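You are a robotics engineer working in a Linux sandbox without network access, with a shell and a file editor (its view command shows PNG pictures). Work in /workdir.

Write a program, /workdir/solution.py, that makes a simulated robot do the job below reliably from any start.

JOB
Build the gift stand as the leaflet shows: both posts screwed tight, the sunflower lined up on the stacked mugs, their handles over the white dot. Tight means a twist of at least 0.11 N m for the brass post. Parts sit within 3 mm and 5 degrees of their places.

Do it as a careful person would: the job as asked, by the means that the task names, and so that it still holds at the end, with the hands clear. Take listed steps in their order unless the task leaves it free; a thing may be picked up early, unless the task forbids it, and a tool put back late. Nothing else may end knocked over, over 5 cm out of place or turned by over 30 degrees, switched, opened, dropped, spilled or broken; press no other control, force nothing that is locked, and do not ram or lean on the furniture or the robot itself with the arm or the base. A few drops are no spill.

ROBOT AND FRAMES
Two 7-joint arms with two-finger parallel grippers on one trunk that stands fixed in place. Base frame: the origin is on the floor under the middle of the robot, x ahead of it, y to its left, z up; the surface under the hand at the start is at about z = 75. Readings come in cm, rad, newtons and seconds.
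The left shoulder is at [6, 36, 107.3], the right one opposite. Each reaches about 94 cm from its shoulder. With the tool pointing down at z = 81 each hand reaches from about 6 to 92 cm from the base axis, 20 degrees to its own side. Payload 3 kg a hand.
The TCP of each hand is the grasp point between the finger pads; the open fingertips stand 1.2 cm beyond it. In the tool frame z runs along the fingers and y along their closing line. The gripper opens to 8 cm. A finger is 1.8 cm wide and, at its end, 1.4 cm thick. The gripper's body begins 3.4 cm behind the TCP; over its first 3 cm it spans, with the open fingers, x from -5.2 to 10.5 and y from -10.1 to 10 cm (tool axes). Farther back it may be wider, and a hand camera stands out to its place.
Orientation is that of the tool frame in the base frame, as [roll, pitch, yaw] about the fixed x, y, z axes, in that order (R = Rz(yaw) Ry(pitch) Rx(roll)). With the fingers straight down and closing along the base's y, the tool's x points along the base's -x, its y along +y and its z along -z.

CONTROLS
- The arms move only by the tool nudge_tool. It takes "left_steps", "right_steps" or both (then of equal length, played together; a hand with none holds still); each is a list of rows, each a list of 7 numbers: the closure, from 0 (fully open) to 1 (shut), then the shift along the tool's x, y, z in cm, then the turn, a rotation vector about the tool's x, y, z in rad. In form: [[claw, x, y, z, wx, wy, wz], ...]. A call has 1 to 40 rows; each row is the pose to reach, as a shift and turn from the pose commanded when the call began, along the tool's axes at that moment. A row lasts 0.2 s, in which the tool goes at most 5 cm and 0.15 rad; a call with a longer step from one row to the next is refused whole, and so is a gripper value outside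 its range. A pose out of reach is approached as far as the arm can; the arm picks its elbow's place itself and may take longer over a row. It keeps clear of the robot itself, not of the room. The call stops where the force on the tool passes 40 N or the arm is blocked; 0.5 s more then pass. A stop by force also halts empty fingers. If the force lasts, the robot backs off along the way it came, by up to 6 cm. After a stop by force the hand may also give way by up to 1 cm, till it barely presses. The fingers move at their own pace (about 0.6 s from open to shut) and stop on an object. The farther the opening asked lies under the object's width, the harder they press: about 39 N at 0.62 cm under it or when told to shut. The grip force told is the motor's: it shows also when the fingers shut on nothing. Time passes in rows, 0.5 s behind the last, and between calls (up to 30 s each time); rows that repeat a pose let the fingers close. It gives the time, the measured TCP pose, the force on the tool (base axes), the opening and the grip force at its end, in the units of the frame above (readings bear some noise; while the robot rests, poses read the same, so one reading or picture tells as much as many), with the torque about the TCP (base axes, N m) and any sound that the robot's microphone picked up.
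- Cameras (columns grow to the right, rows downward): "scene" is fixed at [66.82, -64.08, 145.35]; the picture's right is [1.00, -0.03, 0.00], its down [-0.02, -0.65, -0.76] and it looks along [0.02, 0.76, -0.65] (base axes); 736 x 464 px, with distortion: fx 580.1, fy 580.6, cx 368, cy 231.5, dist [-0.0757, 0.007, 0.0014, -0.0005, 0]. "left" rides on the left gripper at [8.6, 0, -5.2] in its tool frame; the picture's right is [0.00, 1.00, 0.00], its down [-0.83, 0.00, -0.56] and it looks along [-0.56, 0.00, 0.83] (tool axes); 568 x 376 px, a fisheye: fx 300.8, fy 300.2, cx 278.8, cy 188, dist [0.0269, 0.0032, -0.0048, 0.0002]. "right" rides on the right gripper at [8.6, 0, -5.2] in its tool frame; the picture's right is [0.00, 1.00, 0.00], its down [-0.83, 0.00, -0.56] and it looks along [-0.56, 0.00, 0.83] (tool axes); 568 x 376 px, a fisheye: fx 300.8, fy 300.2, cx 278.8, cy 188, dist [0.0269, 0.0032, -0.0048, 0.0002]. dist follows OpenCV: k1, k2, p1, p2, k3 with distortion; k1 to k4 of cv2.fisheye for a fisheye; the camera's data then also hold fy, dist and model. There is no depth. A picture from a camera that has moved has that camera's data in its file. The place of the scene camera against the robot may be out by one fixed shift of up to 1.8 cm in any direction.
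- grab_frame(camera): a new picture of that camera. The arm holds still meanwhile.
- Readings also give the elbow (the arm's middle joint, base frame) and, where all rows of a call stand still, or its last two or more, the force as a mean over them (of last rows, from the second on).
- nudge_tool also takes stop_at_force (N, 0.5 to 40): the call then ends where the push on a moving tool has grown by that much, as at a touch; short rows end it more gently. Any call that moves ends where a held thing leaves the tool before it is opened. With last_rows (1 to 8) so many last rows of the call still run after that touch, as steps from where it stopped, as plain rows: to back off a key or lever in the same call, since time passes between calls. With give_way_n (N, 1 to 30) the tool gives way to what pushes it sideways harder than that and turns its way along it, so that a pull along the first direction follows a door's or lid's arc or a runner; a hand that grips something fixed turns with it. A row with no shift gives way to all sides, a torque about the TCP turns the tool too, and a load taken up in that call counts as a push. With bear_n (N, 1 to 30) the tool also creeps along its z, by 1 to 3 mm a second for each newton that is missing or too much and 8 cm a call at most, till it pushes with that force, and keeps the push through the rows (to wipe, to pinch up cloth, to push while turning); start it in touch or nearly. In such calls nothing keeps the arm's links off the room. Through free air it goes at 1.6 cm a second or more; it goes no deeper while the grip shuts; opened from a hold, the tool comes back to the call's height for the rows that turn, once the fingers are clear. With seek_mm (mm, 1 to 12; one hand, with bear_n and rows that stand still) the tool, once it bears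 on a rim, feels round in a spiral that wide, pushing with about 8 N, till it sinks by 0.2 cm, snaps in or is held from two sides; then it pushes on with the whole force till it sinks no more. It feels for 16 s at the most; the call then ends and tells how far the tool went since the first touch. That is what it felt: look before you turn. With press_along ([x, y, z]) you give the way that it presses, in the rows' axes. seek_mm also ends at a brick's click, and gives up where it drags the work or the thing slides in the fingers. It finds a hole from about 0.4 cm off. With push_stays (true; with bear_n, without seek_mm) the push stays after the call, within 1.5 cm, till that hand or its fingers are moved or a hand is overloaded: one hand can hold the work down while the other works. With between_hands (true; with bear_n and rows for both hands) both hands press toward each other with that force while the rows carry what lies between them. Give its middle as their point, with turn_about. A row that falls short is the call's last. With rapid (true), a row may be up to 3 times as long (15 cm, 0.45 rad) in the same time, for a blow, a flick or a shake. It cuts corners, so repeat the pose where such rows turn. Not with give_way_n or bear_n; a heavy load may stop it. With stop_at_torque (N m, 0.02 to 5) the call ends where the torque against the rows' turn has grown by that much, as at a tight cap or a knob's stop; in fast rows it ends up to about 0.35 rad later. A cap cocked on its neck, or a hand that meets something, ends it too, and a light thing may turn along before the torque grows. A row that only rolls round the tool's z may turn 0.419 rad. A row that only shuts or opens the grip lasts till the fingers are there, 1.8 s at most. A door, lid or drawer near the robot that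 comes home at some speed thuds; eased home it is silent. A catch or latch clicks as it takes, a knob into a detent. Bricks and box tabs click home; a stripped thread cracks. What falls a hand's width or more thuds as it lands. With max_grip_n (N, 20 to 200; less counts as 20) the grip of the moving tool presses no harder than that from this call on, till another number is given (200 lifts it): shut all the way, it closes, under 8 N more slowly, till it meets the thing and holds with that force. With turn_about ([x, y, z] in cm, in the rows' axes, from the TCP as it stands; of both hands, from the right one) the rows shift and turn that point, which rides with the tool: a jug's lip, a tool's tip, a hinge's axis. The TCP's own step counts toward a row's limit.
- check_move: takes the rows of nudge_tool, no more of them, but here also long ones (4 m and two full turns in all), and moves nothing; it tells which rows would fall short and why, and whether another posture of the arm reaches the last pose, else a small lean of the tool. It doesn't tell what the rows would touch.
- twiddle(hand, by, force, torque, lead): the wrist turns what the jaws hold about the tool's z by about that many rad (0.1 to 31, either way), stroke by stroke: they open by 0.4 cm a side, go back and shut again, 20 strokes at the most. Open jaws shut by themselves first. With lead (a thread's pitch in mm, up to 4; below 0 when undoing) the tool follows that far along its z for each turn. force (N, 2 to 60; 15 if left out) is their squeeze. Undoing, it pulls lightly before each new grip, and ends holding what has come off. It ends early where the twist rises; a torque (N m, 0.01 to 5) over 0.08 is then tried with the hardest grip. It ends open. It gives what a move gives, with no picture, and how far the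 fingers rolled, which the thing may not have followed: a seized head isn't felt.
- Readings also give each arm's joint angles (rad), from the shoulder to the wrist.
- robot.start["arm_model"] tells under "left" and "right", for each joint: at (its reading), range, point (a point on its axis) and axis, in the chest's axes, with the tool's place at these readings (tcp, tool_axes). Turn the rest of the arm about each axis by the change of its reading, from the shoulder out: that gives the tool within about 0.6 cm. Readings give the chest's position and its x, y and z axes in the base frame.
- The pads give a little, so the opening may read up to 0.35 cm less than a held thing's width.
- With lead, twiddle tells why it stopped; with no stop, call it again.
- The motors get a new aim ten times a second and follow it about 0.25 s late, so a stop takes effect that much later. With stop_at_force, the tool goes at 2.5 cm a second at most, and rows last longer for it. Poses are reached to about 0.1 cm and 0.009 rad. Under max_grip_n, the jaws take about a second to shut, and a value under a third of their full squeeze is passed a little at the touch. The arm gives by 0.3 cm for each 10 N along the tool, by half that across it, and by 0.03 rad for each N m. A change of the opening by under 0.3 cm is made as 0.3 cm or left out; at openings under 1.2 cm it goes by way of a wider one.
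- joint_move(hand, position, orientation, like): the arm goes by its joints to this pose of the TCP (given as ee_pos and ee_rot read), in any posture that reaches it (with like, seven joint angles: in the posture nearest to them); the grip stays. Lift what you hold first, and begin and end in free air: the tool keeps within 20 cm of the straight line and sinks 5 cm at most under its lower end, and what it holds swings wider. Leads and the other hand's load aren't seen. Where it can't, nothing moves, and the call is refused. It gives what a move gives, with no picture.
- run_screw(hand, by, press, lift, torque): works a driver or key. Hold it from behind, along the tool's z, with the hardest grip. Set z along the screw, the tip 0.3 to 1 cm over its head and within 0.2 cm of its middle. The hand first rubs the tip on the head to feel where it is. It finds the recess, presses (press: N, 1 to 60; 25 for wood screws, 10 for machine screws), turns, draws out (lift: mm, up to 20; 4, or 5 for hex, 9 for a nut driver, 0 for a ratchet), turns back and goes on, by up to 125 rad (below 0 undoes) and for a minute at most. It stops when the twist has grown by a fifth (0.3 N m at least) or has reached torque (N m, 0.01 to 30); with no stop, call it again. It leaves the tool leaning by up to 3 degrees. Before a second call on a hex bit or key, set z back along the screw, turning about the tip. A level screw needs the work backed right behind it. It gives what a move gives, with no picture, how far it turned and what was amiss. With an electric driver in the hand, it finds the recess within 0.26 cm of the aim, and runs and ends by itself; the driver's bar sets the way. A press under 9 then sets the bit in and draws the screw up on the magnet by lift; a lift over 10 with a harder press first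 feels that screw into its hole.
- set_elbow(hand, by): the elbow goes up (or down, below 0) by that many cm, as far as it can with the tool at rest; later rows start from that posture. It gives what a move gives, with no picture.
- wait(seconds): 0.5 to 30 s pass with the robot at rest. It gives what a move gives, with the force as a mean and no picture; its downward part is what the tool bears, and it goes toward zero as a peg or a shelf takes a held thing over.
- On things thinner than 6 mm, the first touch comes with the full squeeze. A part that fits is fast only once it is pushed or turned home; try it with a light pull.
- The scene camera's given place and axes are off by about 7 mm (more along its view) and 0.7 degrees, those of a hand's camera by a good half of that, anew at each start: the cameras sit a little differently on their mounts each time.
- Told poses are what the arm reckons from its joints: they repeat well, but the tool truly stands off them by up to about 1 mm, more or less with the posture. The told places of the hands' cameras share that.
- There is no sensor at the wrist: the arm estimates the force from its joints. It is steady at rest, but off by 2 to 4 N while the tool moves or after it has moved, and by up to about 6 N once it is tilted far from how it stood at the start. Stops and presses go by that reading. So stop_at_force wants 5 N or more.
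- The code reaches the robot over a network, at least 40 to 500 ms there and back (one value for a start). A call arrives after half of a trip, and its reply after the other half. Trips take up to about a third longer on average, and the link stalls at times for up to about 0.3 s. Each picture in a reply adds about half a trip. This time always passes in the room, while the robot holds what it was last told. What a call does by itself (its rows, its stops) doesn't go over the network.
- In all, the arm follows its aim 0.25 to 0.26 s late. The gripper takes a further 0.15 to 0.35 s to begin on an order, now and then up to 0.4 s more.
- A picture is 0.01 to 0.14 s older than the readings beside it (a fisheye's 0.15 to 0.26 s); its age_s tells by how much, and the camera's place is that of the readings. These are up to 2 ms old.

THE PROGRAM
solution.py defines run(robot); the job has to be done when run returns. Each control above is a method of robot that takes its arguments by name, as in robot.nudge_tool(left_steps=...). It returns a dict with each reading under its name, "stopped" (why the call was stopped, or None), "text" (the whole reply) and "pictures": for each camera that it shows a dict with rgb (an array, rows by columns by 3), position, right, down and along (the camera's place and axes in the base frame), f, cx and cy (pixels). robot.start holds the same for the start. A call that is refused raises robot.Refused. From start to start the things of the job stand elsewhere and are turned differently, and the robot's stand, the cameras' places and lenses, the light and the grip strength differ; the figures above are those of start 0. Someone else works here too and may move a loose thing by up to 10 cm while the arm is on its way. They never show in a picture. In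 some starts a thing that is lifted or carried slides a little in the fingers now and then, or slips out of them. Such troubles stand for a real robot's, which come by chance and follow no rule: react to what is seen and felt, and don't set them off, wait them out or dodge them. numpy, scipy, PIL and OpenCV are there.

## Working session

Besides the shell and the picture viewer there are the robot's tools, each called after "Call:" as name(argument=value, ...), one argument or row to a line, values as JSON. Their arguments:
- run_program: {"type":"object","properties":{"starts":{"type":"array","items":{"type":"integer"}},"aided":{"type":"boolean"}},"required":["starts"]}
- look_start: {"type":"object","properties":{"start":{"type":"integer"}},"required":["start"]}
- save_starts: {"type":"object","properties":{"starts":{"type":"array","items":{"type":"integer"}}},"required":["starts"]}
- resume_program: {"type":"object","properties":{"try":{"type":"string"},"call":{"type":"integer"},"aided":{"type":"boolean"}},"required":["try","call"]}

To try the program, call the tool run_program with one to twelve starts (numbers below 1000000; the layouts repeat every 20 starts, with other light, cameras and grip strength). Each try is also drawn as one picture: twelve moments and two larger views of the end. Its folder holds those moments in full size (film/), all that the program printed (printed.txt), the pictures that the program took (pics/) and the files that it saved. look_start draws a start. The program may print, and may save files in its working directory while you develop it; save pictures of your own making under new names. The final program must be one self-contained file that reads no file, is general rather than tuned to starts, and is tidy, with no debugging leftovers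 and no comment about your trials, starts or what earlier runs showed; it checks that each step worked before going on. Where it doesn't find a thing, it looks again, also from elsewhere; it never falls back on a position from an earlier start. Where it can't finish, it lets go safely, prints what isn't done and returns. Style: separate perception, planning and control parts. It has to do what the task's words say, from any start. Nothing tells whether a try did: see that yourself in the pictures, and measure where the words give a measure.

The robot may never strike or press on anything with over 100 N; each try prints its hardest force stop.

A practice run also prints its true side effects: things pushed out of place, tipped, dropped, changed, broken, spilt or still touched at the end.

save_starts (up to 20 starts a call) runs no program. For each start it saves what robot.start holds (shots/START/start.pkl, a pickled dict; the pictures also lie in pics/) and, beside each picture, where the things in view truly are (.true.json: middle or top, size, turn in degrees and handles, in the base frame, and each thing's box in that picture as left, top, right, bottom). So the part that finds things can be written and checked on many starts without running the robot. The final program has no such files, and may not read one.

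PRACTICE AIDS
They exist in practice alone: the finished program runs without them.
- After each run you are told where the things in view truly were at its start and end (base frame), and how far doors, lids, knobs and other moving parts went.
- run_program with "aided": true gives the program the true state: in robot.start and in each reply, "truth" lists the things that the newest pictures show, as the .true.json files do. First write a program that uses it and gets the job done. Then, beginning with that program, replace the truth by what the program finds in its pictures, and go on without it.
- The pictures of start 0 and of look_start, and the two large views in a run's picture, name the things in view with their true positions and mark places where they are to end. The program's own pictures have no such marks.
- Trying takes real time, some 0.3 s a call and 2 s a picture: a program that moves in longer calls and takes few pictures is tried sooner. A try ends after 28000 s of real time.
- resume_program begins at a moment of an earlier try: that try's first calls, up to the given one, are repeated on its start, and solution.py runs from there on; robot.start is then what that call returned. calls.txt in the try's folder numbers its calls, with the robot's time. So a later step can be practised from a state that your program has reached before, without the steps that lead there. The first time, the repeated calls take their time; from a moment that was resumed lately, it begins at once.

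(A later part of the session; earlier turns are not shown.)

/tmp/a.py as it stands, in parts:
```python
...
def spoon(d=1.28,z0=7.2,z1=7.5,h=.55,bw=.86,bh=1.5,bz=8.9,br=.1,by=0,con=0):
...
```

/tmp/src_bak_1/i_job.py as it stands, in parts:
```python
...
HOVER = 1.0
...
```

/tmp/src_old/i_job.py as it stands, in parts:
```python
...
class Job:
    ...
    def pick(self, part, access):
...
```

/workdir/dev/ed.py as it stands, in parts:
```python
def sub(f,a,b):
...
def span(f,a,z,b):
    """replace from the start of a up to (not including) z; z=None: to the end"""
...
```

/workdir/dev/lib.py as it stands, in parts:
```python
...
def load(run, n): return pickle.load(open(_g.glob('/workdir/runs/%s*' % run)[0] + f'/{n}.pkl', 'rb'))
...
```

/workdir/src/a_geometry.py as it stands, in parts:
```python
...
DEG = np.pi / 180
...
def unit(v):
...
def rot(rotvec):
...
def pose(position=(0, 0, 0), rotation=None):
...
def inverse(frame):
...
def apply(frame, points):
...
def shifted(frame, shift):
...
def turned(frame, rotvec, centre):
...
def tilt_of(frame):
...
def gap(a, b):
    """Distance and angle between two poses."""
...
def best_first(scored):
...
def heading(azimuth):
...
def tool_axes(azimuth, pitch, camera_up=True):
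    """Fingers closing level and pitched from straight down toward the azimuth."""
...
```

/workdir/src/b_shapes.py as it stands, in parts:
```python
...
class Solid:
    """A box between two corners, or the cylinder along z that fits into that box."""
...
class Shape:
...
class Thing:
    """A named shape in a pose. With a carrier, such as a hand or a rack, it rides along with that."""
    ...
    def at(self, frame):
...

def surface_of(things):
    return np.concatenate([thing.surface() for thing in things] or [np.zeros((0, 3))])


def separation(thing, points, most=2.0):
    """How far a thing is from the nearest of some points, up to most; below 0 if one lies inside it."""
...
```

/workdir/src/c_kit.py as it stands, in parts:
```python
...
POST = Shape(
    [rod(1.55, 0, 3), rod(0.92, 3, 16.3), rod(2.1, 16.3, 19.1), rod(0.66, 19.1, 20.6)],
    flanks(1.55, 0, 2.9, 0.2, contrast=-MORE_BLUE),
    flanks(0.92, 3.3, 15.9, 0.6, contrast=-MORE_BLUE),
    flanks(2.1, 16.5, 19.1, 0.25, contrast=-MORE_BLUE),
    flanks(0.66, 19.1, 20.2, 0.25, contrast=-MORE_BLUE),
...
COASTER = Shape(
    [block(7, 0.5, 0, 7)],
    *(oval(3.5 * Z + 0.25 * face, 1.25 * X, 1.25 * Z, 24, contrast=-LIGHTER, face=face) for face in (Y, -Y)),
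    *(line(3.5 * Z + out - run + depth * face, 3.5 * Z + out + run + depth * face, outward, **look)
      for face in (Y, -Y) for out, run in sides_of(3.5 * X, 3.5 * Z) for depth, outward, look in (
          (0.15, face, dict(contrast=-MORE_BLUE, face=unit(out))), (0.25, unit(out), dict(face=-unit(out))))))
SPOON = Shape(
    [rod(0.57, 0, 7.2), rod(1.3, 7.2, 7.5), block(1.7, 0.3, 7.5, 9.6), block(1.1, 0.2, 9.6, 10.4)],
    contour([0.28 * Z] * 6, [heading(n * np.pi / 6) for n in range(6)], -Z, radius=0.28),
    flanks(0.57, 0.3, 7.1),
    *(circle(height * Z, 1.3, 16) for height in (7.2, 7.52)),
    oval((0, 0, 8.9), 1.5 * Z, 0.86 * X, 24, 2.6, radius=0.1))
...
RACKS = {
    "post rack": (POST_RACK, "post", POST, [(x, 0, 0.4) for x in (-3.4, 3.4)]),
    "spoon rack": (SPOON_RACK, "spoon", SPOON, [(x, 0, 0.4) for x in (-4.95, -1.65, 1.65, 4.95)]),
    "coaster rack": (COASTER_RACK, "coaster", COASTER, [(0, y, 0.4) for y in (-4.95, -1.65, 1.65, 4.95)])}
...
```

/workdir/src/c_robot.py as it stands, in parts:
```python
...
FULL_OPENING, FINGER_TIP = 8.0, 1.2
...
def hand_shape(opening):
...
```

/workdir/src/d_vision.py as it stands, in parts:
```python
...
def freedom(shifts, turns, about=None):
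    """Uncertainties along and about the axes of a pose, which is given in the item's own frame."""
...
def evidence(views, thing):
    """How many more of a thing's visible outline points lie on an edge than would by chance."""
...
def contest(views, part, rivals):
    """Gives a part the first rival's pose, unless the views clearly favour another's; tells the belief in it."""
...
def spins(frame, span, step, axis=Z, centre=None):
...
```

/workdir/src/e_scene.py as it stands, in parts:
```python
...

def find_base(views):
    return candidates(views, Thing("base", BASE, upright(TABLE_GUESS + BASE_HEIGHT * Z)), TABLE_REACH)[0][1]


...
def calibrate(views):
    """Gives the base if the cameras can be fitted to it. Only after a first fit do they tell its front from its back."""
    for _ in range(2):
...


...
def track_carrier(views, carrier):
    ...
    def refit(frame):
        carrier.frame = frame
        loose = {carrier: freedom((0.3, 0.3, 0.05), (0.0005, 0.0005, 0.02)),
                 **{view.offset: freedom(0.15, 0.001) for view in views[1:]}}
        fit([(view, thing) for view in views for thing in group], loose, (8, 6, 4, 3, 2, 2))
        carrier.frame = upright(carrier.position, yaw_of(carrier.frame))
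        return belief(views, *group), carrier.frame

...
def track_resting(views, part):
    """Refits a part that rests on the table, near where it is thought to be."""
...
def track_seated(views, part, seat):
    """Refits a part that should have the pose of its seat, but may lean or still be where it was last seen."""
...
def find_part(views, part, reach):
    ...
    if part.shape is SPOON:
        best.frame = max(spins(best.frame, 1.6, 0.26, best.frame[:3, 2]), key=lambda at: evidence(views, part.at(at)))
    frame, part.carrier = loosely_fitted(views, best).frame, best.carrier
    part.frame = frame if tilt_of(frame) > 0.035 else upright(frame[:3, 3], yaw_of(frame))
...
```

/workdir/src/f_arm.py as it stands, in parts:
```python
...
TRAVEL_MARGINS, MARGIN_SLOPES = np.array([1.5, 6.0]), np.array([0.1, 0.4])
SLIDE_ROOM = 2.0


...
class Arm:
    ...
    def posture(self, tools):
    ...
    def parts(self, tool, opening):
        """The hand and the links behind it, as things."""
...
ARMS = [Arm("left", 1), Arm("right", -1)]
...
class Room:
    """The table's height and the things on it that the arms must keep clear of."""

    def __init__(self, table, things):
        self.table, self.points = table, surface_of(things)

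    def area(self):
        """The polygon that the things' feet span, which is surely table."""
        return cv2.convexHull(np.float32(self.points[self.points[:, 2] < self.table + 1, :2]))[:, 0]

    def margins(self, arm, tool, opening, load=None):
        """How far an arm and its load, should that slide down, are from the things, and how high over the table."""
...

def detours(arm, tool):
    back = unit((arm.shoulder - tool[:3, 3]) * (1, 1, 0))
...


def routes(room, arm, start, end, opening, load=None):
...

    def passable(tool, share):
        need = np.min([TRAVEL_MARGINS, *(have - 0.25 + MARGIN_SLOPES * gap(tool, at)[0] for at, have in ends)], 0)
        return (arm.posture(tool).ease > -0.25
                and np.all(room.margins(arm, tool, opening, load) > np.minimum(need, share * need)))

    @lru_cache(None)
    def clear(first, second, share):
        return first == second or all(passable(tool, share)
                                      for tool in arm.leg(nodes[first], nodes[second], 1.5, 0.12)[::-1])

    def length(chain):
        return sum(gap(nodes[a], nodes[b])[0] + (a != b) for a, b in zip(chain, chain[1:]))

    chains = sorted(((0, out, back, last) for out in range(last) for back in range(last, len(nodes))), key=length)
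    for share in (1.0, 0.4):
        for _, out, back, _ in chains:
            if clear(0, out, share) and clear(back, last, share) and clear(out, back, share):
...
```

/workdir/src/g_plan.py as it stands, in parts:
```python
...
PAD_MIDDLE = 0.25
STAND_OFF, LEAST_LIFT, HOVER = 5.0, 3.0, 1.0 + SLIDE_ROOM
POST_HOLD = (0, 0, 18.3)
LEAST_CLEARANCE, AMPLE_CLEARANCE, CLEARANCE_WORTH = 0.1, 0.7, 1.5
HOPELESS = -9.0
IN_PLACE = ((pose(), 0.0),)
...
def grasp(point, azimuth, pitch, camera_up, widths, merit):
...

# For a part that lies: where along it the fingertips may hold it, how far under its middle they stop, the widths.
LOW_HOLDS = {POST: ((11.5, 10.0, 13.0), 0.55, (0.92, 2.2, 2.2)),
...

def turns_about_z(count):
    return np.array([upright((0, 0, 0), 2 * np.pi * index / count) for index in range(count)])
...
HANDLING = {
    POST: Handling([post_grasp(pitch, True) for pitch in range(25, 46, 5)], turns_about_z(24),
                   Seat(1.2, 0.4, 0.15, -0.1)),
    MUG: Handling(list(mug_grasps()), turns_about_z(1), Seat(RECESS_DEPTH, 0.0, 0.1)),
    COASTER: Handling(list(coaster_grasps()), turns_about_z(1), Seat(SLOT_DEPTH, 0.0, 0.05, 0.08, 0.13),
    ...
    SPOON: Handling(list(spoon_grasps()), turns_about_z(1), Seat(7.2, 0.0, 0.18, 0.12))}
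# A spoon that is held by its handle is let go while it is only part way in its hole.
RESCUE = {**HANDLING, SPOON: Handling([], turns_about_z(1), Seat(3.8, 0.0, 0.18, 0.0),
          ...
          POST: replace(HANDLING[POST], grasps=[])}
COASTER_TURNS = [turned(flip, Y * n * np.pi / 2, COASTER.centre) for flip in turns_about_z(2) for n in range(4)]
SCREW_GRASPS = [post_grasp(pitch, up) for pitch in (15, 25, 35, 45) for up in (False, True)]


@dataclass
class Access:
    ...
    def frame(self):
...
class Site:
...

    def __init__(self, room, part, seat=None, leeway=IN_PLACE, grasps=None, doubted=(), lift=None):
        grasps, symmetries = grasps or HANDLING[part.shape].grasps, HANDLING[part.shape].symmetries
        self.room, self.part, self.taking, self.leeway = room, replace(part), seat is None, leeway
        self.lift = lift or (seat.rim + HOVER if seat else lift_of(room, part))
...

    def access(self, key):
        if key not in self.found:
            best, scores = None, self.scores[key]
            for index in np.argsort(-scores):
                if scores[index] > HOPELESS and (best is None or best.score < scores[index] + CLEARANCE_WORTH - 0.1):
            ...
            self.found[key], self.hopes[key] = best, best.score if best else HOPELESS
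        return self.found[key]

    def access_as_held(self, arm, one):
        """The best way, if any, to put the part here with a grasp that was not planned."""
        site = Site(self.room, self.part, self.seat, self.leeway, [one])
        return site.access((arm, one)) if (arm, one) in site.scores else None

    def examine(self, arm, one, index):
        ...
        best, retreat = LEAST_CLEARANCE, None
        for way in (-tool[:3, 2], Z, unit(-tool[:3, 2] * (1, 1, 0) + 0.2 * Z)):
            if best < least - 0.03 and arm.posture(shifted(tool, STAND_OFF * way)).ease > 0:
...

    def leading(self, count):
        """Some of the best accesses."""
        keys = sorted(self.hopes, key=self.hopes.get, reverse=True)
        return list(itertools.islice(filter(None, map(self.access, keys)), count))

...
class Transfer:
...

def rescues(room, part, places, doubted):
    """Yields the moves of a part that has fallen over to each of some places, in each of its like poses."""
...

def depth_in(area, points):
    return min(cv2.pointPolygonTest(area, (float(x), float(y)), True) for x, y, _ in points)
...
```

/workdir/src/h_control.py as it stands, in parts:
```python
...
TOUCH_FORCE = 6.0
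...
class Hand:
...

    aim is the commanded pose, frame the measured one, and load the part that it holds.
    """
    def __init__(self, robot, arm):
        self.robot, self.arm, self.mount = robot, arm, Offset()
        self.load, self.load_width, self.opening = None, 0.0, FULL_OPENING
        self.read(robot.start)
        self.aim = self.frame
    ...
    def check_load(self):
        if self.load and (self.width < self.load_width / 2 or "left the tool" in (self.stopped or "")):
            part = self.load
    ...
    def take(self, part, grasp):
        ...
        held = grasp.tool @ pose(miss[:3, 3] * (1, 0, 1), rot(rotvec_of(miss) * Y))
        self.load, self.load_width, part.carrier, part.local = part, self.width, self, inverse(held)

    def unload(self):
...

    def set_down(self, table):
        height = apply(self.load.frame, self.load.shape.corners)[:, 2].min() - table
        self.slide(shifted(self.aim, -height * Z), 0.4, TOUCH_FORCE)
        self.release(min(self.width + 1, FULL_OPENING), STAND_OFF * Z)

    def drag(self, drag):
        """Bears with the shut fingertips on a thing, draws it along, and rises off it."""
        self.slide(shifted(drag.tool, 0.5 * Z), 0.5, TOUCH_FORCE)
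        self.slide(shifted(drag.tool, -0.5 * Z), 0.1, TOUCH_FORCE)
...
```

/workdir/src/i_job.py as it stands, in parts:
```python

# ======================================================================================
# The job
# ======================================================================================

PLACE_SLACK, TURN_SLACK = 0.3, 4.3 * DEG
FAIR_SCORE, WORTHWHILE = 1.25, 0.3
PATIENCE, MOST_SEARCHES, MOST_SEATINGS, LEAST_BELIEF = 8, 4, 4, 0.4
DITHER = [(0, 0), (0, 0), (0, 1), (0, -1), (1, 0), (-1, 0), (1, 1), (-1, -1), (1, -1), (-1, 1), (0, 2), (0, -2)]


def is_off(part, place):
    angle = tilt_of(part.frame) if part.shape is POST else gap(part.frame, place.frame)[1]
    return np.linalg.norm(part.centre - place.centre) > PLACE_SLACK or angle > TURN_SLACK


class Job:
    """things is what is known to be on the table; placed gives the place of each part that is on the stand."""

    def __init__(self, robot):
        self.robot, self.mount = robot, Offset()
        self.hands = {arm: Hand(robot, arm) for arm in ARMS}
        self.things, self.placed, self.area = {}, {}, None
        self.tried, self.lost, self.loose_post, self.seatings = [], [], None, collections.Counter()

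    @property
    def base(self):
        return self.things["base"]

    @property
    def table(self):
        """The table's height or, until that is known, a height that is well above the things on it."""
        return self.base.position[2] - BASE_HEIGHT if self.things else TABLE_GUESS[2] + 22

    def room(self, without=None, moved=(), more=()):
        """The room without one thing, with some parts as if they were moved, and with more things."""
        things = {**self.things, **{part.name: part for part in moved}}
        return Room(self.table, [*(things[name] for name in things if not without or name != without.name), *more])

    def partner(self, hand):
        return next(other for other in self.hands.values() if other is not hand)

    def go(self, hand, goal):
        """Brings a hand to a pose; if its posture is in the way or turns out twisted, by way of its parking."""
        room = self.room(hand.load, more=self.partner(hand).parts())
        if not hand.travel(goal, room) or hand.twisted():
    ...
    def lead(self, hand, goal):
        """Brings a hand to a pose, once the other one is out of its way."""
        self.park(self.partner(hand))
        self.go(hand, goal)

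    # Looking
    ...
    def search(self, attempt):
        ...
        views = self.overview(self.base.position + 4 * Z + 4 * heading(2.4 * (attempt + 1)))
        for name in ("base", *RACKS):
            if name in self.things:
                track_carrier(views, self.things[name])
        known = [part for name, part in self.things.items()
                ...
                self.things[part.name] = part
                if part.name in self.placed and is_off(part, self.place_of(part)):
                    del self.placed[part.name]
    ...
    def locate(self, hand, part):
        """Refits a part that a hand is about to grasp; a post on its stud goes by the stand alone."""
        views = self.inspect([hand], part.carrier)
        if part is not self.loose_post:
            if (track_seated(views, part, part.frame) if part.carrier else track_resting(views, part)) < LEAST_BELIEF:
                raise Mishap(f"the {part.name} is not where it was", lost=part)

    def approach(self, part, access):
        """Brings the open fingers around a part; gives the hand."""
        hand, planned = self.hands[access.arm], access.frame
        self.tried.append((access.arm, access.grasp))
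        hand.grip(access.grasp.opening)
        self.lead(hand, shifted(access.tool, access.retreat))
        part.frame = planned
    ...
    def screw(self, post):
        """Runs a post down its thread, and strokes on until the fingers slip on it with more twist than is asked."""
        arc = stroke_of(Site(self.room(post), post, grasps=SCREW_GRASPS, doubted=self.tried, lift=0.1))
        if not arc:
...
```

```bash
cd /workdir; cp -r src /tmp/src_bak_6; cat dev/ed.py dev/resc.py dev/dry.py dev/fake.py; cat py; ./py - <<'E'
import pickle, numpy as np
L=pickle.load(open('dev/landed.pkl','rb'))
for l,k,f in L: print(l,k,f[:3,3].round(1), 'tilt %.0f'%np.degrees(np.arccos(f[2,2])), 'az %.0f'%np.degrees(np.arctan2(f[1,2],f[0,2])))
E
```

```text
def sub(f,a,b):
    f='/workdir/src/'+f.replace('.py','')+'.py' if '/' not in f else f
    s=open(f).read(); assert s.count(a)==1,(f,a[:60],s.count(a)); open(f,'w').write(s.replace(a,b))
def span(f,a,z,b):
    """replace from the start of a up to (not including) z; z=None: to the end"""
    f='/workdir/src/'+f.replace('.py','')+'.py' if '/' not in f else f
    s=open(f).read(); assert s.count(a)==1,(f,a[:60],s.count(a)); i=s.index(a); j=len(s) if z is None else s.index(z,i+1)
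    open(f,'w').write(s[:i]+b+s[j:])
# resc.py kind n : can the planner rescue parts from made-up landings?
from fake import *
kind,N=sys.argv[1],int(sys.argv[2]); rng=np.random.default_rng(int(sys.argv[3]) if len(sys.argv)>3 and sys.argv[3][0]!='-' else 0); ok=0; ims=[]
def stagejob(st,kind,k):
    R=Fake(); job=R.job=Job(R); W=job.things; W.update(world(st)); B=W['base']
    W['leaflet']=Thing('leaflet',LEAFLET,pose((99,B.position[1],75),rot(Y*LEAFLET_LEAN))); job.area=job.room().area()
    for step in STEPS:
        mine=kind in step.names[0]; places=list(step.places); rng.shuffle(places) if kind!='coaster' else None
        for n,q in list(zip(step.names,step.places))[:k if mine else 9]:
            W[n].carrier=W[step.carrier]; W[n].local=q; job.placed[n]=q
        if mine: return job,step,W[step.names[k]]
for i in range(N):
    st=int(rng.choice([0,2,3,4,5,7,8,9,10,12,1])); job,step,p=stagejob(st,kind,rng.integers({'post':2,'bar':1}.get(kind,4)) if kind in('post','coaster','spoon','bar') else 0)
    a,b=p.centre,job.places(step)[rng.integers(len(job.places(step)))].centre
    c=(a+(b-a)*rng.uniform(0,1))*(1,1,0)+np.r_[rng.normal(0,5,2),0]+(heading(rng.uniform(0,7))*8 if kind=='post' else 0); c[0]=np.clip(c[0],58,95)
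    g=relief([t for t in job.things.values() if t is not p],75)
    L=[shifted(f,cs[0]) for f,cs in landings(p.shape,g,c[None]) if kind!='post' or tilt_of(f)>.3]
    yaw=rng.uniform(0,7) if kind!='coaster' else rng.normal(0,.3)
    f=min(L,key=lambda f:abs(wrap(np.arctan2(f[1,0],f[0,0])-yaw))+.3*apply(f,p.shape.centre)[2])
    p.carrier=None; p.frame=f@upright((0,0,0),rng.uniform(-1,1)*(kind=='spoon'))
    if p.centre[2]>81: continue
    t=time.time(); parts=[job.things[n] for n in step.names if n not in job.placed]
    m=job.stray_move(p,parts,job.places(step)); ok+=bool(m.way)
    print(st,p.name,(p.centre-job.base.position*(1,1,0)).round(1),'axis az %.0f tilt %.0f'%(np.arctan2(f[1,2],f[0,2])/DEG,tilt_of(f)/DEG),'%.0fs'%(time.time()-t),m.way and '%s > %s %s'%(desc(m.way.pick),desc(m.way.put),m.way.pick.grasp.low) or 'NONE src %.1f'%max(mm.source.best() for mm in rescues(job.room(p),p,job.places(step)[:1],[])),flush=True)
print(ok)
from lib import *
from lay import LAY
def world(st):
    T=LAY[st]; g=lambda k:[t for t in T if k in t['name']]; s=g('brass')[0]['centre'][1]+17; W={}
    def add(n,sh,f): W[n]=Thing(n,sh,f)
    add('base',BASE,upright((81.9,3.5+s,77))); add('rest',BAR_REST,upright((71.75,3.5+s,75)))
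    for (n,(sh,pn,ps,pl)),p in zip(RACKS.items(),((85.2,-17),(69.85,-17),(63.2,-4.03))):
        add(n,sh,upright((p[0],p[1]+s,75)))
        for i,q in enumerate(pl): W['%s %d'%(pn,i+1)]=Thing('%s %d'%(pn,i+1),ps,pose(q),W[n])
    for n in MUG_HUES:
        t=g(n.split()[0]+' st')[0]; add(n,MUG,upright(np.r_[t['centre'][:2],75]-.85*heading(t['yaw']*DEG),t['yaw']*DEG))
    t=g('bamboo')[0]; add('bar',BAR,upright(np.r_[t['centre'][:2],t['foot_top_z'][0]],(t['yaw']+90)*DEG))
    return W
def desc(a):
    R=a.tool[:3,:3]; f=R[:,2]; up=R[:,0]@(unit(f*[1,1,0]) if np.hypot(*f[:2])>.05 else X)>0
    return ('~' if not np.allclose(a.held,a.alike) else '')+'%s az%.0f p%.0f%s %.1f'%(a.arm.side[0],np.arctan2(*(f if np.hypot(*f[:2])>.05 else R[:,0])[1::-1])/DEG,np.arccos(-f[2])/DEG,'U' if up else 'D',a.score)
# fake.py layouts... : job logic + planning against an ideal robot
from dry import *
import types
G=globals(); import lib
class Fake:
    class Refused(Exception): pass
    def __init__(s):
        s.p={a.side:parking(a,pose((50,30*a.sign,108),rot(Z*0)@TOOL_DOWN)) for a in ARMS}; s.w={'left':8.,'right':8.}; s.t=0; s.start=s.reply(); s.low=9
    def reply(s):
        r={'stopped':None,'text':''}
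        for k,p in s.p.items(): r.update({k+'_ee_pos':p[:3,3],k+'_ee_rot':Rotation.from_matrix(p[:3,:3]).as_euler('xyz'),k+'_force':[0,0,0],k+'_wrist_torque':[0,0,.3*(s.w[k]<2.5)],k+'_grip_width':s.w[k],k+'_joint angles':[0.]*7,k+'_elbow':ARMS[k=='right'].posture(p).elbow})
        return r
    def nudge_tool(s,**kw):
        k='left' if 'left_steps' in kw else 'right'; rows=np.array(kw[k+'_steps']); assert len(rows)<=40
        d=np.diff(np.vstack([np.zeros(7),rows]),axis=0); assert np.linalg.norm(d[:,1:4],axis=1).max()<=5 and np.linalg.norm(d[:,4:],axis=1).max()<=.15,(np.linalg.norm(d[:,4:],axis=1).max())
        s.p[k]=s.p[k]@pose(rows[-1,1:4],rot(rows[-1,4:])); s.t+=.2*len(rows)+1
        s.w[k]=8*(1-rows[-1,0]) if rows[-1,0]<1 else (s.job.tried[-1][1].width-.1 if s.job.tried else 0)
        return s.reply()
    def wait(s,seconds): s.t+=seconds+.4; return s.reply()
    def check_move(s,**kw): s.t+=.4; return s.reply()
def trial(st,W=None):
    R=Fake(); job=R.job=Job(R); job.things.update(W or world(st)); out=[]; t0=time.time()
    job.things['leaflet']=Thing('leaflet',LEAFLET,pose((99,job.base.position[1],75),rot(Y*LEAFLET_LEAN)))
    job.area=job.room().area(); job.look=lambda hand=None: hand and hand.rest()
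    def rel(v,p,e): p.frame=e; return 1
    lib.track_carrier=lib.track_resting=lib.track_held=lambda *a:1; lib.track_seated=rel
    carry,screw,draw=job.carry,job.screw,job.draw_out
    def c(p,w):
        seat=w.put.site.seat
        if seat is TABLE_SEAT or w.score<1.6 or '-v' in sys.argv: out.append('%s%s[%s > %s]'%(p.name,' STAGE@%s'%tw(w.put.frame)[[0,1,5]].round() if seat is TABLE_SEAT else '',desc(w.pick),desc(w.put)))
        return carry(p,w)
    def d(b):
        p=b.position.copy(); r=draw(b); out.append('DRAG %s %s'%(r,(b.position-p).round(1))); return r
    job.carry,job.draw_out=c,d; watch=job.watch
    def wa(h,a):
        r=watch(h,a)
        if not r or '-v' in sys.argv: out.append('W(%s)'%(r and ((r.frame@CAMERA)[:3,3]-h.load.centre).round() if r else h.load.name))
        return r
    job.watch=wa
    job.note_loss=lambda m: out.append('LOSS '+str(m))
    try: job.build(); job.finish()
    except Mishap as m: out.append('FAIL '+str(m))
    print(st,'cpu',round(time.time()-t0),'sim',round(R.t),'; '.join(out).replace(' mug',''),flush=True)
if __name__=='__main__':
    for st in sys.argv[1:]:
        if st[0]!='-': trial(int(st))
#!/bin/bash
cd /workdir; PYTHONPATH=$PYTHONPATH:/workdir/dev:/workdir OMP_NUM_THREADS=1 OPENBLAS_NUM_THREADS=1 exec python3 "$@"
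3 coaster [23.9  6.   4.8] tilt 91 az -177
3 spoon [ 68.  -16.8  75.4] tilt 5 az -68
3 spoon [ 81.9 -13.6  76.8] tilt 83 az 71
3 post [ 78.  -12.3  75. ] tilt 0 az -172
6 coaster [63.1  0.8 75.4] tilt 8 az 91
6 spoon [72.7 -9.6 75.3] tilt 87 az -18
6 spoon [ 76.1 -12.2  75.2] tilt 87 az -82
6 post [ 77.5 -14.7  78. ] tilt 90 az 123
9 coaster [81.  10.9 77.2] tilt 89 az -90
9 spoon [ 64.8 -16.9  75.4] tilt 4 az -132
9 spoon [ 74.2 -14.1  75.4] tilt 86 az 19
11 coaster [66.4 12.6 75.1] tilt 56 az 91
11 spoon [85.1  4.3 79.4] tilt 103 az -90
11 spoon [74.6 -2.8 75.4] tilt 87 az -2
11 post [87.6  5.4 79.6] tilt 90 az -90
12 coaster [80.7 10.9 77.2] tilt 90 az -90
12 spoon [ 74.5 -10.9  75.3] tilt 87 az -3
12 spoon [ 64.8 -17.3  75.4] tilt 3 az 138
12 post [ 78.3 -12.8  75. ] tilt 0 az -124
13 coaster [63.2  2.6 75.4] tilt 7 az 90
13 spoon [76.6 -5.1 75.2] tilt 86 az -1
13 spoon [80.  -9.  75.4] tilt 88 az 4
13 post [68.7 -9.2 75.6] tilt 88 az 90
5 coaster [83.8  2.7 77.2] tilt 89 az -173
5 spoon [ 71.5 -16.7  75.4] tilt 4 az -138
5 spoon [ 77.  -14.   75.5] tilt 89 az -70
5 post [ 80.2 -15.3  79. ] tilt 0 az -175
7 coaster [66.8 18.5 75.1] tilt 74 az -93
7 spoon [71.5 -6.9 75.4] tilt 5 az -153
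7 post [79.5 -3.2 75. ] tilt 0 az 173
8 coaster [72.1  7.3 75.1] tilt 62 az -0
8 spoon [75.6 -8.8 75.7] tilt 91 az 15
8 spoon [75.6 -9.2 75.2] tilt 86 az 165
8 post [83.  -8.4 75. ] tilt 0 az 142
14 coaster [76.9 11.6 77.2] tilt 90 az 1
14 spoon [75.9 -5.9 75.1] tilt 85 az -1
14 spoon [76.1 -6.9 75.4] tilt 87 az -11
14 post [ 88.7 -12.   75.4] tilt 0 az -143
17 coaster [82.6 -1.3 77.2] tilt 90 az 94
17 spoon [ 76.8 -11.9  75.2] tilt 86 az 6
17 spoon [70.2 -7.1 75.1] tilt 69 az 20
17 post [ 81.8 -17.   75.4] tilt 0 az -137
18 coaster [65.8  6.2 75.2] tilt 67 az 4
18 spoon [ 75.8 -14.6  75.3] tilt 87 az 25
18 post [59.9 -0.9 76.5] tilt 87 az -39
```

```bash
cd /workdir; cat > /tmp/e1.py <<'E'
from ed import *
# ---- shapes
sub('b_shapes','''def surface_of(things):''','''@lru_cache
def swollen(shape, margin=0.6):
    return Shape([Solid(one.centre - one.half - margin, one.centre + one.half + margin, one.round)
                  for one in shape.solids])


def padded(things):
    return [replace(thing, shape=swollen(thing.shape)) for thing in things]


def surface_of(things):''')
# ---- routes
sub('f_arm','''    def passable(tool, share):
        need = np.min([TRAVEL_MARGINS, *(have - 0.25 + MARGIN_SLOPES * gap(tool, at)[0] for at, have in ends)], 0)
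''','''    def grown(have, distance):
        return have - 0.25 + MARGIN_SLOPES * distance + np.maximum(-have, 0) * min(1, distance / 3)

    def passable(tool, share):
        need = np.min([TRAVEL_MARGINS, *(grown(have, gap(tool, at)[0]) for at, have in ends)], 0)
''')
sub('f_arm','''    def __init__(self, table, things):
        self.table, self.points = table, surface_of(things)
''','''    def __init__(self, table, things):
        self.table, self.things, self.points = table, things, surface_of(things)

    def including(self, things):
        return Room(self.table, [*self.things, *things])
''')
sub('f_arm','''def detours(arm, tool):''','''def retreats(tool):
    """The directions in which a hand may leave: back along its fingers, up, or nearly level."""
    return -tool[:3, 2], Z, unit(-tool[:3, 2] * (1, 1, 0) + 0.2 * Z)


def way_out(room, arm, tool, opening):
    """The shift to the stand-off that is clearest all the way; no shift if each is tighter than staying."""
    def clearance(shift):
        return min(1.0, *(room.clearance(arm, shifted(tool, step * shift / 6), opening) for step in range(1, 7)))

    best = max(STAND_OFF * np.array(retreats(tool)), key=lambda shift: clearance(shift) + 0.02 * shift[2])
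    return best * (clearance(best) > min(0.1, clearance(0 * Z) - 0.05))


def detours(arm, tool):''')
sub('f_arm','SLIDE_ROOM = 2.0\n','STAND_OFF, SLIDE_ROOM = 5.0, 2.0\n')
sub('g_plan','STAND_OFF, LEAST_LIFT, HOVER = 5.0, 3.0, 1.0 + SLIDE_ROOM','LEAST_LIFT, HOVER = 3.0, 1.0 + SLIDE_ROOM')
sub('g_plan','for way in (-tool[:3, 2], Z, unit(-tool[:3, 2] * (1, 1, 0) + 0.2 * Z)):','for way in retreats(tool):')
# ---- low grasps
span('g_plan','# For a part that lies: where','def turns_about_z','')
span('g_plan','# A spoon that is held by its handle','SCREW_GRASPS','''COASTER_TURNS = [turned(flip, Y * n * np.pi / 2, COASTER.centre) for flip in turns_about_z(2) for n in range(4)]
LIKE_POSES = {**{shape: handling.symmetries for shape, handling in HANDLING.items()},
              POST: turns_about_z(12), SPOON: turns_about_z(2), COASTER: COASTER_TURNS}
''')
sub('g_plan','''    def __init__(self, room, part, seat=None, leeway=IN_PLACE, grasps=None, doubted=(), lift=None):
        grasps, symmetries = grasps or HANDLING[part.shape].grasps, HANDLING[part.shape].symmetries
''','''    def __init__(self, room, part, seat=None, leeway=IN_PLACE, grasps=None, symmetries=None, doubted=(), lift=None):
        grasps = grasps or HANDLING[part.shape].grasps
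        symmetries = symmetries or HANDLING[part.shape].symmetries
''')
sub('g_plan','''    def access(self, key):
        if key not in self.found:
            best, scores = None, self.scores[key]
''','''    def access(self, key):
        if key in self.scores and key not in self.found:
            best, scores = None, self.scores[key]
''')
sub('g_plan','''        return self.found[key]
''','''        return self.found.get(key)
''')
sub('g_plan','''        site = Site(self.room, self.part, self.seat, self.leeway, [one])
        return site.access((arm, one)) if (arm, one) in site.scores else None
''','''        return Site(self.room, self.part, self.seat, self.leeway, [one]).access((arm, one))
''')
sub('g_plan','''    def leading(self, count):
        """Some of the best accesses."""
        keys = sorted(self.hopes, key=self.hopes.get, reverse=True)
''','''    def leading(self, count, arms=ARMS):
        """Some of the best accesses."""
        keys = sorted((key for key in self.hopes if key[0] in arms), key=self.hopes.get, reverse=True)
''')
span('g_plan','def rescues(','def depth_in','')
sub('g_plan','''# ======================================================================================
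# Planning: where to look from''','''# ======================================================================================
# Planning: picking up a part that has fallen over, and passing it to the other hand for a proper grasp
# ======================================================================================

# Where along a part that lies the fingertips may hold it, how far under its middle they stop, and the widths.
LOW_HOLDS = {POST: ((11.2, 9.7, 12.7, 8.2, 14.2), (0.55, 0.15), (0.92, 2.2, 2.2)),
             SPOON: ((4.2, 3.0, 5.4, 1.8), (0.15,), (0.57, 1.6, 1.6)),
             COASTER: ((3.5, 2.4, 4.6, 1.3, 5.7), (-0.1,), (7.0, 8.0, 8.0))}
MEETING_SPOTS = [(-18, y, z) for y in (-8, 6) for z in (17, 24)]


def low_grasps(part):
    """Grasps from above for a part that lies, upright or leaning along it."""
    heights, depths, widths = LOW_HOLDS[part.shape]
    for turn in COASTER_TURNS[:2] if part.shape is COASTER else [pose()]:
        x, y, _ = -(part.frame @ turn)[2, :3]
        down = np.arctan2(y, 0 if part.shape is COASTER else x)
        for height, depth, lean, camera_up in itertools.product(heights, depths, range(-45, 46, 15), (False, True)):
            tips = (FINGER_TIP - PAD_MIDDLE) * np.cos(lean * DEG) + 0.9 * abs(np.sin(lean * DEG))
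            merit = 0.5 * (depth - depths[0]) - 0.1 * abs(height - heights[0]) - 0.006 * abs(lean)
            one = grasp(height * Z + (depth - tips) * heading(down), down / DEG, 90 + lean, camera_up, widths, merit)
            yield replace(one, tool=turn @ one.tool, low=True)


def offers(arm, centre):
    """Tool poses in free air in which an arm holds something out toward the other one, and how good each is."""
    choices = list(itertools.product(MEETING_SPOTS, range(-75, 76, 25), (20, 40, 60), range(0, 360, 30)))
    tools = np.array([pose(centre + spot, tool_axes((azimuth - 90 * arm.sign) * DEG, lean * DEG) @ rot(Z * roll * DEG))
                      for spot, azimuth, lean, roll in choices])
    ease = arm.posture(tools).ease
    merits = np.sqrt(np.abs(ease)) - [0.005 * lean + 0.01 * spot[2] for spot, _, lean, _ in choices]
    return tools[ease > 0.4], merits[ease > 0.4]


def meetings(room, centre, arm, part, held, targets):
    """Yields, as (tool pose, transfer), the ways for an arm to pass a part on to one of some targets, the best first.

    held is the tool's pose in the part's frame, and the transfer is the other arm's.
    """
    def giving(tool):
        opening = LOW_HOLDS[part.shape][2][2] if part.shape in LOW_HOLDS else FULL_OPENING
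        return padded([*arm.parts(tool, opening), arm.parts(tool @ pose(-STAND_OFF * Z), opening)[0]])

    taker, = (other for other in ARMS if other is not arm)
    tools, merits = offers(arm, centre)
    frames, giver = tools @ inverse(held), surface_of(giving(held)[::3])

    @lru_cache(None)
    def options_for(one):
        found = []
        for alike in LIKE_POSES[part.shape]:
            hands = [Thing("hand", hand_shape(one.opening), alike @ one.tool @ pose(-back * Z)) for back in (0, 2, 5)]
            if (apart := min(separation(hand, giver, 1.0) for hand in hands)) > LEAST_CLEARANCE:
                ease = np.min([taker.posture(frames @ hand.frame).ease for hand in hands[::2]], 0)
                lean = np.arccos(np.clip((frames @ alike)[:, 2, 2], -1, 1)) * (1.0 if part.shape is POST else 0.2)
                scores = np.where(ease > 0.3, merits + np.sqrt(np.abs(ease)) + apart - lean, HOPELESS)
                found += [(scores[index], index, alike) for index in np.argsort(-scores)[:3]]
        return found

    options = [(score + put.score, index, alike, put) for target in targets for put in target.leading(6, [taker])
               for score, index, alike in options_for(put.grasp) if score > HOPELESS]
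    for score, index, alike, put in best_first(options)[:30]:
        if np.all(room.margins(arm, tools[index], FULL_OPENING, Thing("load", part.shape, inverse(held))) > (1.9, 6)):
            site = Site(room.including(giving(tools[index])), part.at(frames[index]),
                        grasps=[put.grasp], symmetries=[alike], lift=0.1)
            if pick := site.access((taker, put.grasp)):
                yield tools[index], Transfer(pick, put, score)


def rescue_of(source, centre, targets):
    """The best access, if any, to a part that lies, from which it can be passed on to one of some targets."""
    ways = []
    for arm in ARMS:
        picks = sorted(source.leading(12, [arm]), key=lambda pick: -pick.score)
        passed = ((pick, way) for pick in picks
                  for _, way in meetings(source.room, centre, arm, source.part, pick.grasp.tool, targets))
        ways += [(2 * pick.score + way.score, pick) for pick, way in itertools.islice(passed, 1)]
    return next((pick for _, pick in best_first(ways)), None)


# ======================================================================================
# Planning: where to look from''')
# ---- control
sub('h_control','''        self.load, self.load_width, self.opening = None, 0.0, FULL_OPENING
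''','''        self.load, self.grasp, self.opening = None, None, FULL_OPENING
''')
sub('h_control','''    aim is the commanded pose, frame the measured one, and load the part that it holds.''','''    aim is the commanded pose, frame the measured one, and load the part that it holds with its grasp.''')
sub('h_control','self.width < self.load_width / 2','self.width < self.grasp.width / 2')
sub('h_control','''        self.load, self.load_width, part.carrier, part.local = part, self.width, self, inverse(held)
''','''        self.load, part.carrier, part.local = part, self, inverse(held)
        self.grasp = replace(grasp, width=min(grasp.width, self.width))
''')
span('h_control','    def set_down(self, table):','    def drag(','''    def set_down(self, table):
        """Lowers the load till it bears on something, and lets go."""
        height = apply(self.load.frame, self.load.shape.corners)[:, 2].min() - table
        self.slide(shifted(self.aim, -height * Z), 0.4, TOUCH_FORCE)
        self.unload()
        self.grip(min(self.width + 1, FULL_OPENING))

''')
# ---- perception
sub('e_scene','''def find_base(views):''','''def find_bowl(views, spoon):
    """Turns a spoon about its axis if its bowl clearly shows better so."""
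    contest(views, spoon, [spoon.at(at) for at in (spoon.frame, *spins(spoon.frame, 1.6, 0.2, spoon.frame[:3, 2]))])


def find_base(views):''')
sub('e_scene','''        best.frame = max(spins(best.frame, 1.6, 0.26, best.frame[:3, 2]), key=lambda at: evidence(views, part.at(at)))
''','''        find_bowl(views, best)
''')
sub('e_scene','''        carrier.frame = frame
        loose = {carrier: freedom((0.3, 0.3, 0.05), (0.0005, 0.0005, 0.02)),
''','''        carrier.frame = frame
        for view in views:
            view.offset.frame = pose()
        loose = {carrier: freedom((0.3, 0.3, 0.05), (0.0005, 0.0005, 0.02)),
''')
sub('e_scene','''    """Gives the base if the cameras can be fitted to it. Only after a first fit do they tell its front from its back."""''','''    """Gives the base if the cameras can be fitted to it. It takes a first fit to tell its front from its back."""''')
# ---- job
span('i_job','def is_off(','class Job','''def is_off(part, place, slack=1):
    angle = tilt_of(part.frame) if part.shape is POST else gap(part.frame, place.frame)[1]
    return np.linalg.norm(part.centre - place.centre) > slack * PLACE_SLACK or angle > slack * TURN_SLACK


''')
sub('i_job','PLACE_SLACK, TURN_SLACK = 0.3, 4.3 * DEG','PLACE_SLACK, TURN_SLACK, ROUGHLY = 0.3, 4.3 * DEG, 2.5')
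sub('i_job','room = self.room(hand.load, more=self.partner(hand).parts())','room = self.room(hand.load, more=padded(self.partner(hand).parts()))')
sub('i_job','''        """Brings a hand to a pose, once the other one is out of its way."""
        self.park(self.partner(hand))
        self.go(hand, goal)
''','''        """Brings a hand to a pose, once the other one is out of its way, unless that one holds something out."""
        if not self.partner(hand).load:
            self.park(self.partner(hand))
        self.go(hand, goal)

    def back_off(self, hand):
        room = self.room(more=padded(self.partner(hand).parts()))
        hand.slide(shifted(hand.aim, way_out(room, hand.arm, hand.aim, hand.width)), force=10.0)
''')
sub('i_job','''        for name in ("base", *RACKS):
            if name in self.things:
                track_carrier''','''        for name in (*RACKS, "base"):
            if name in self.things:
                track_carrier''')
sub('i_job','is_off(part, self.place_of(part)):','is_off(part, self.place_of(part), ROUGHLY):')
span('i_job','''        """Refits a part that a hand is about to grasp;''','    def approach(','''        """Refits a part that a hand is about to grasp; a post on its stud goes by the stand alone."""
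        if part is self.partner(hand).load:
            score = self.locate_held([part.carrier, hand], None)
        else:
            views = self.inspect([hand], part.carrier)
            if part is self.loose_post:
                return
            score = track_seated(views, part, part.frame) if part.carrier else track_resting(views, part)
        if score < LEAST_BELIEF:
            raise Mishap(f"the {part.name} is not where it was", lost=part)

''')
E
./py /tmp/e1.py; grep -n "def locate" -A16 src/i_job.py
```

```text
148:    def locate(self, hand, part):
149-        """Refits a part that a hand is about to grasp; a post on its stud goes by the stand alone."""
150-        if part is self.partner(hand).load:
151-            score = self.locate_held([part.carrier, hand], None)
152-        else:
153-            views = self.inspect([hand], part.carrier)
154-            if part is self.loose_post:
155-                return
156-            score = track_seated(views, part, part.frame) if part.carrier else track_resting(views, part)
157-        if score < LEAST_BELIEF:
158-            raise Mishap(f"the {part.name} is not where it was", lost=part)
159-
160-    def approach(self, part, access):
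161-        """Brings the open fingers around a part; gives the hand."""
162-        hand, planned = self.hands[access.arm], access.frame
163-        self.tried.append((access.arm, access.grasp))
164-        hand.grip(access.grasp.opening)
```

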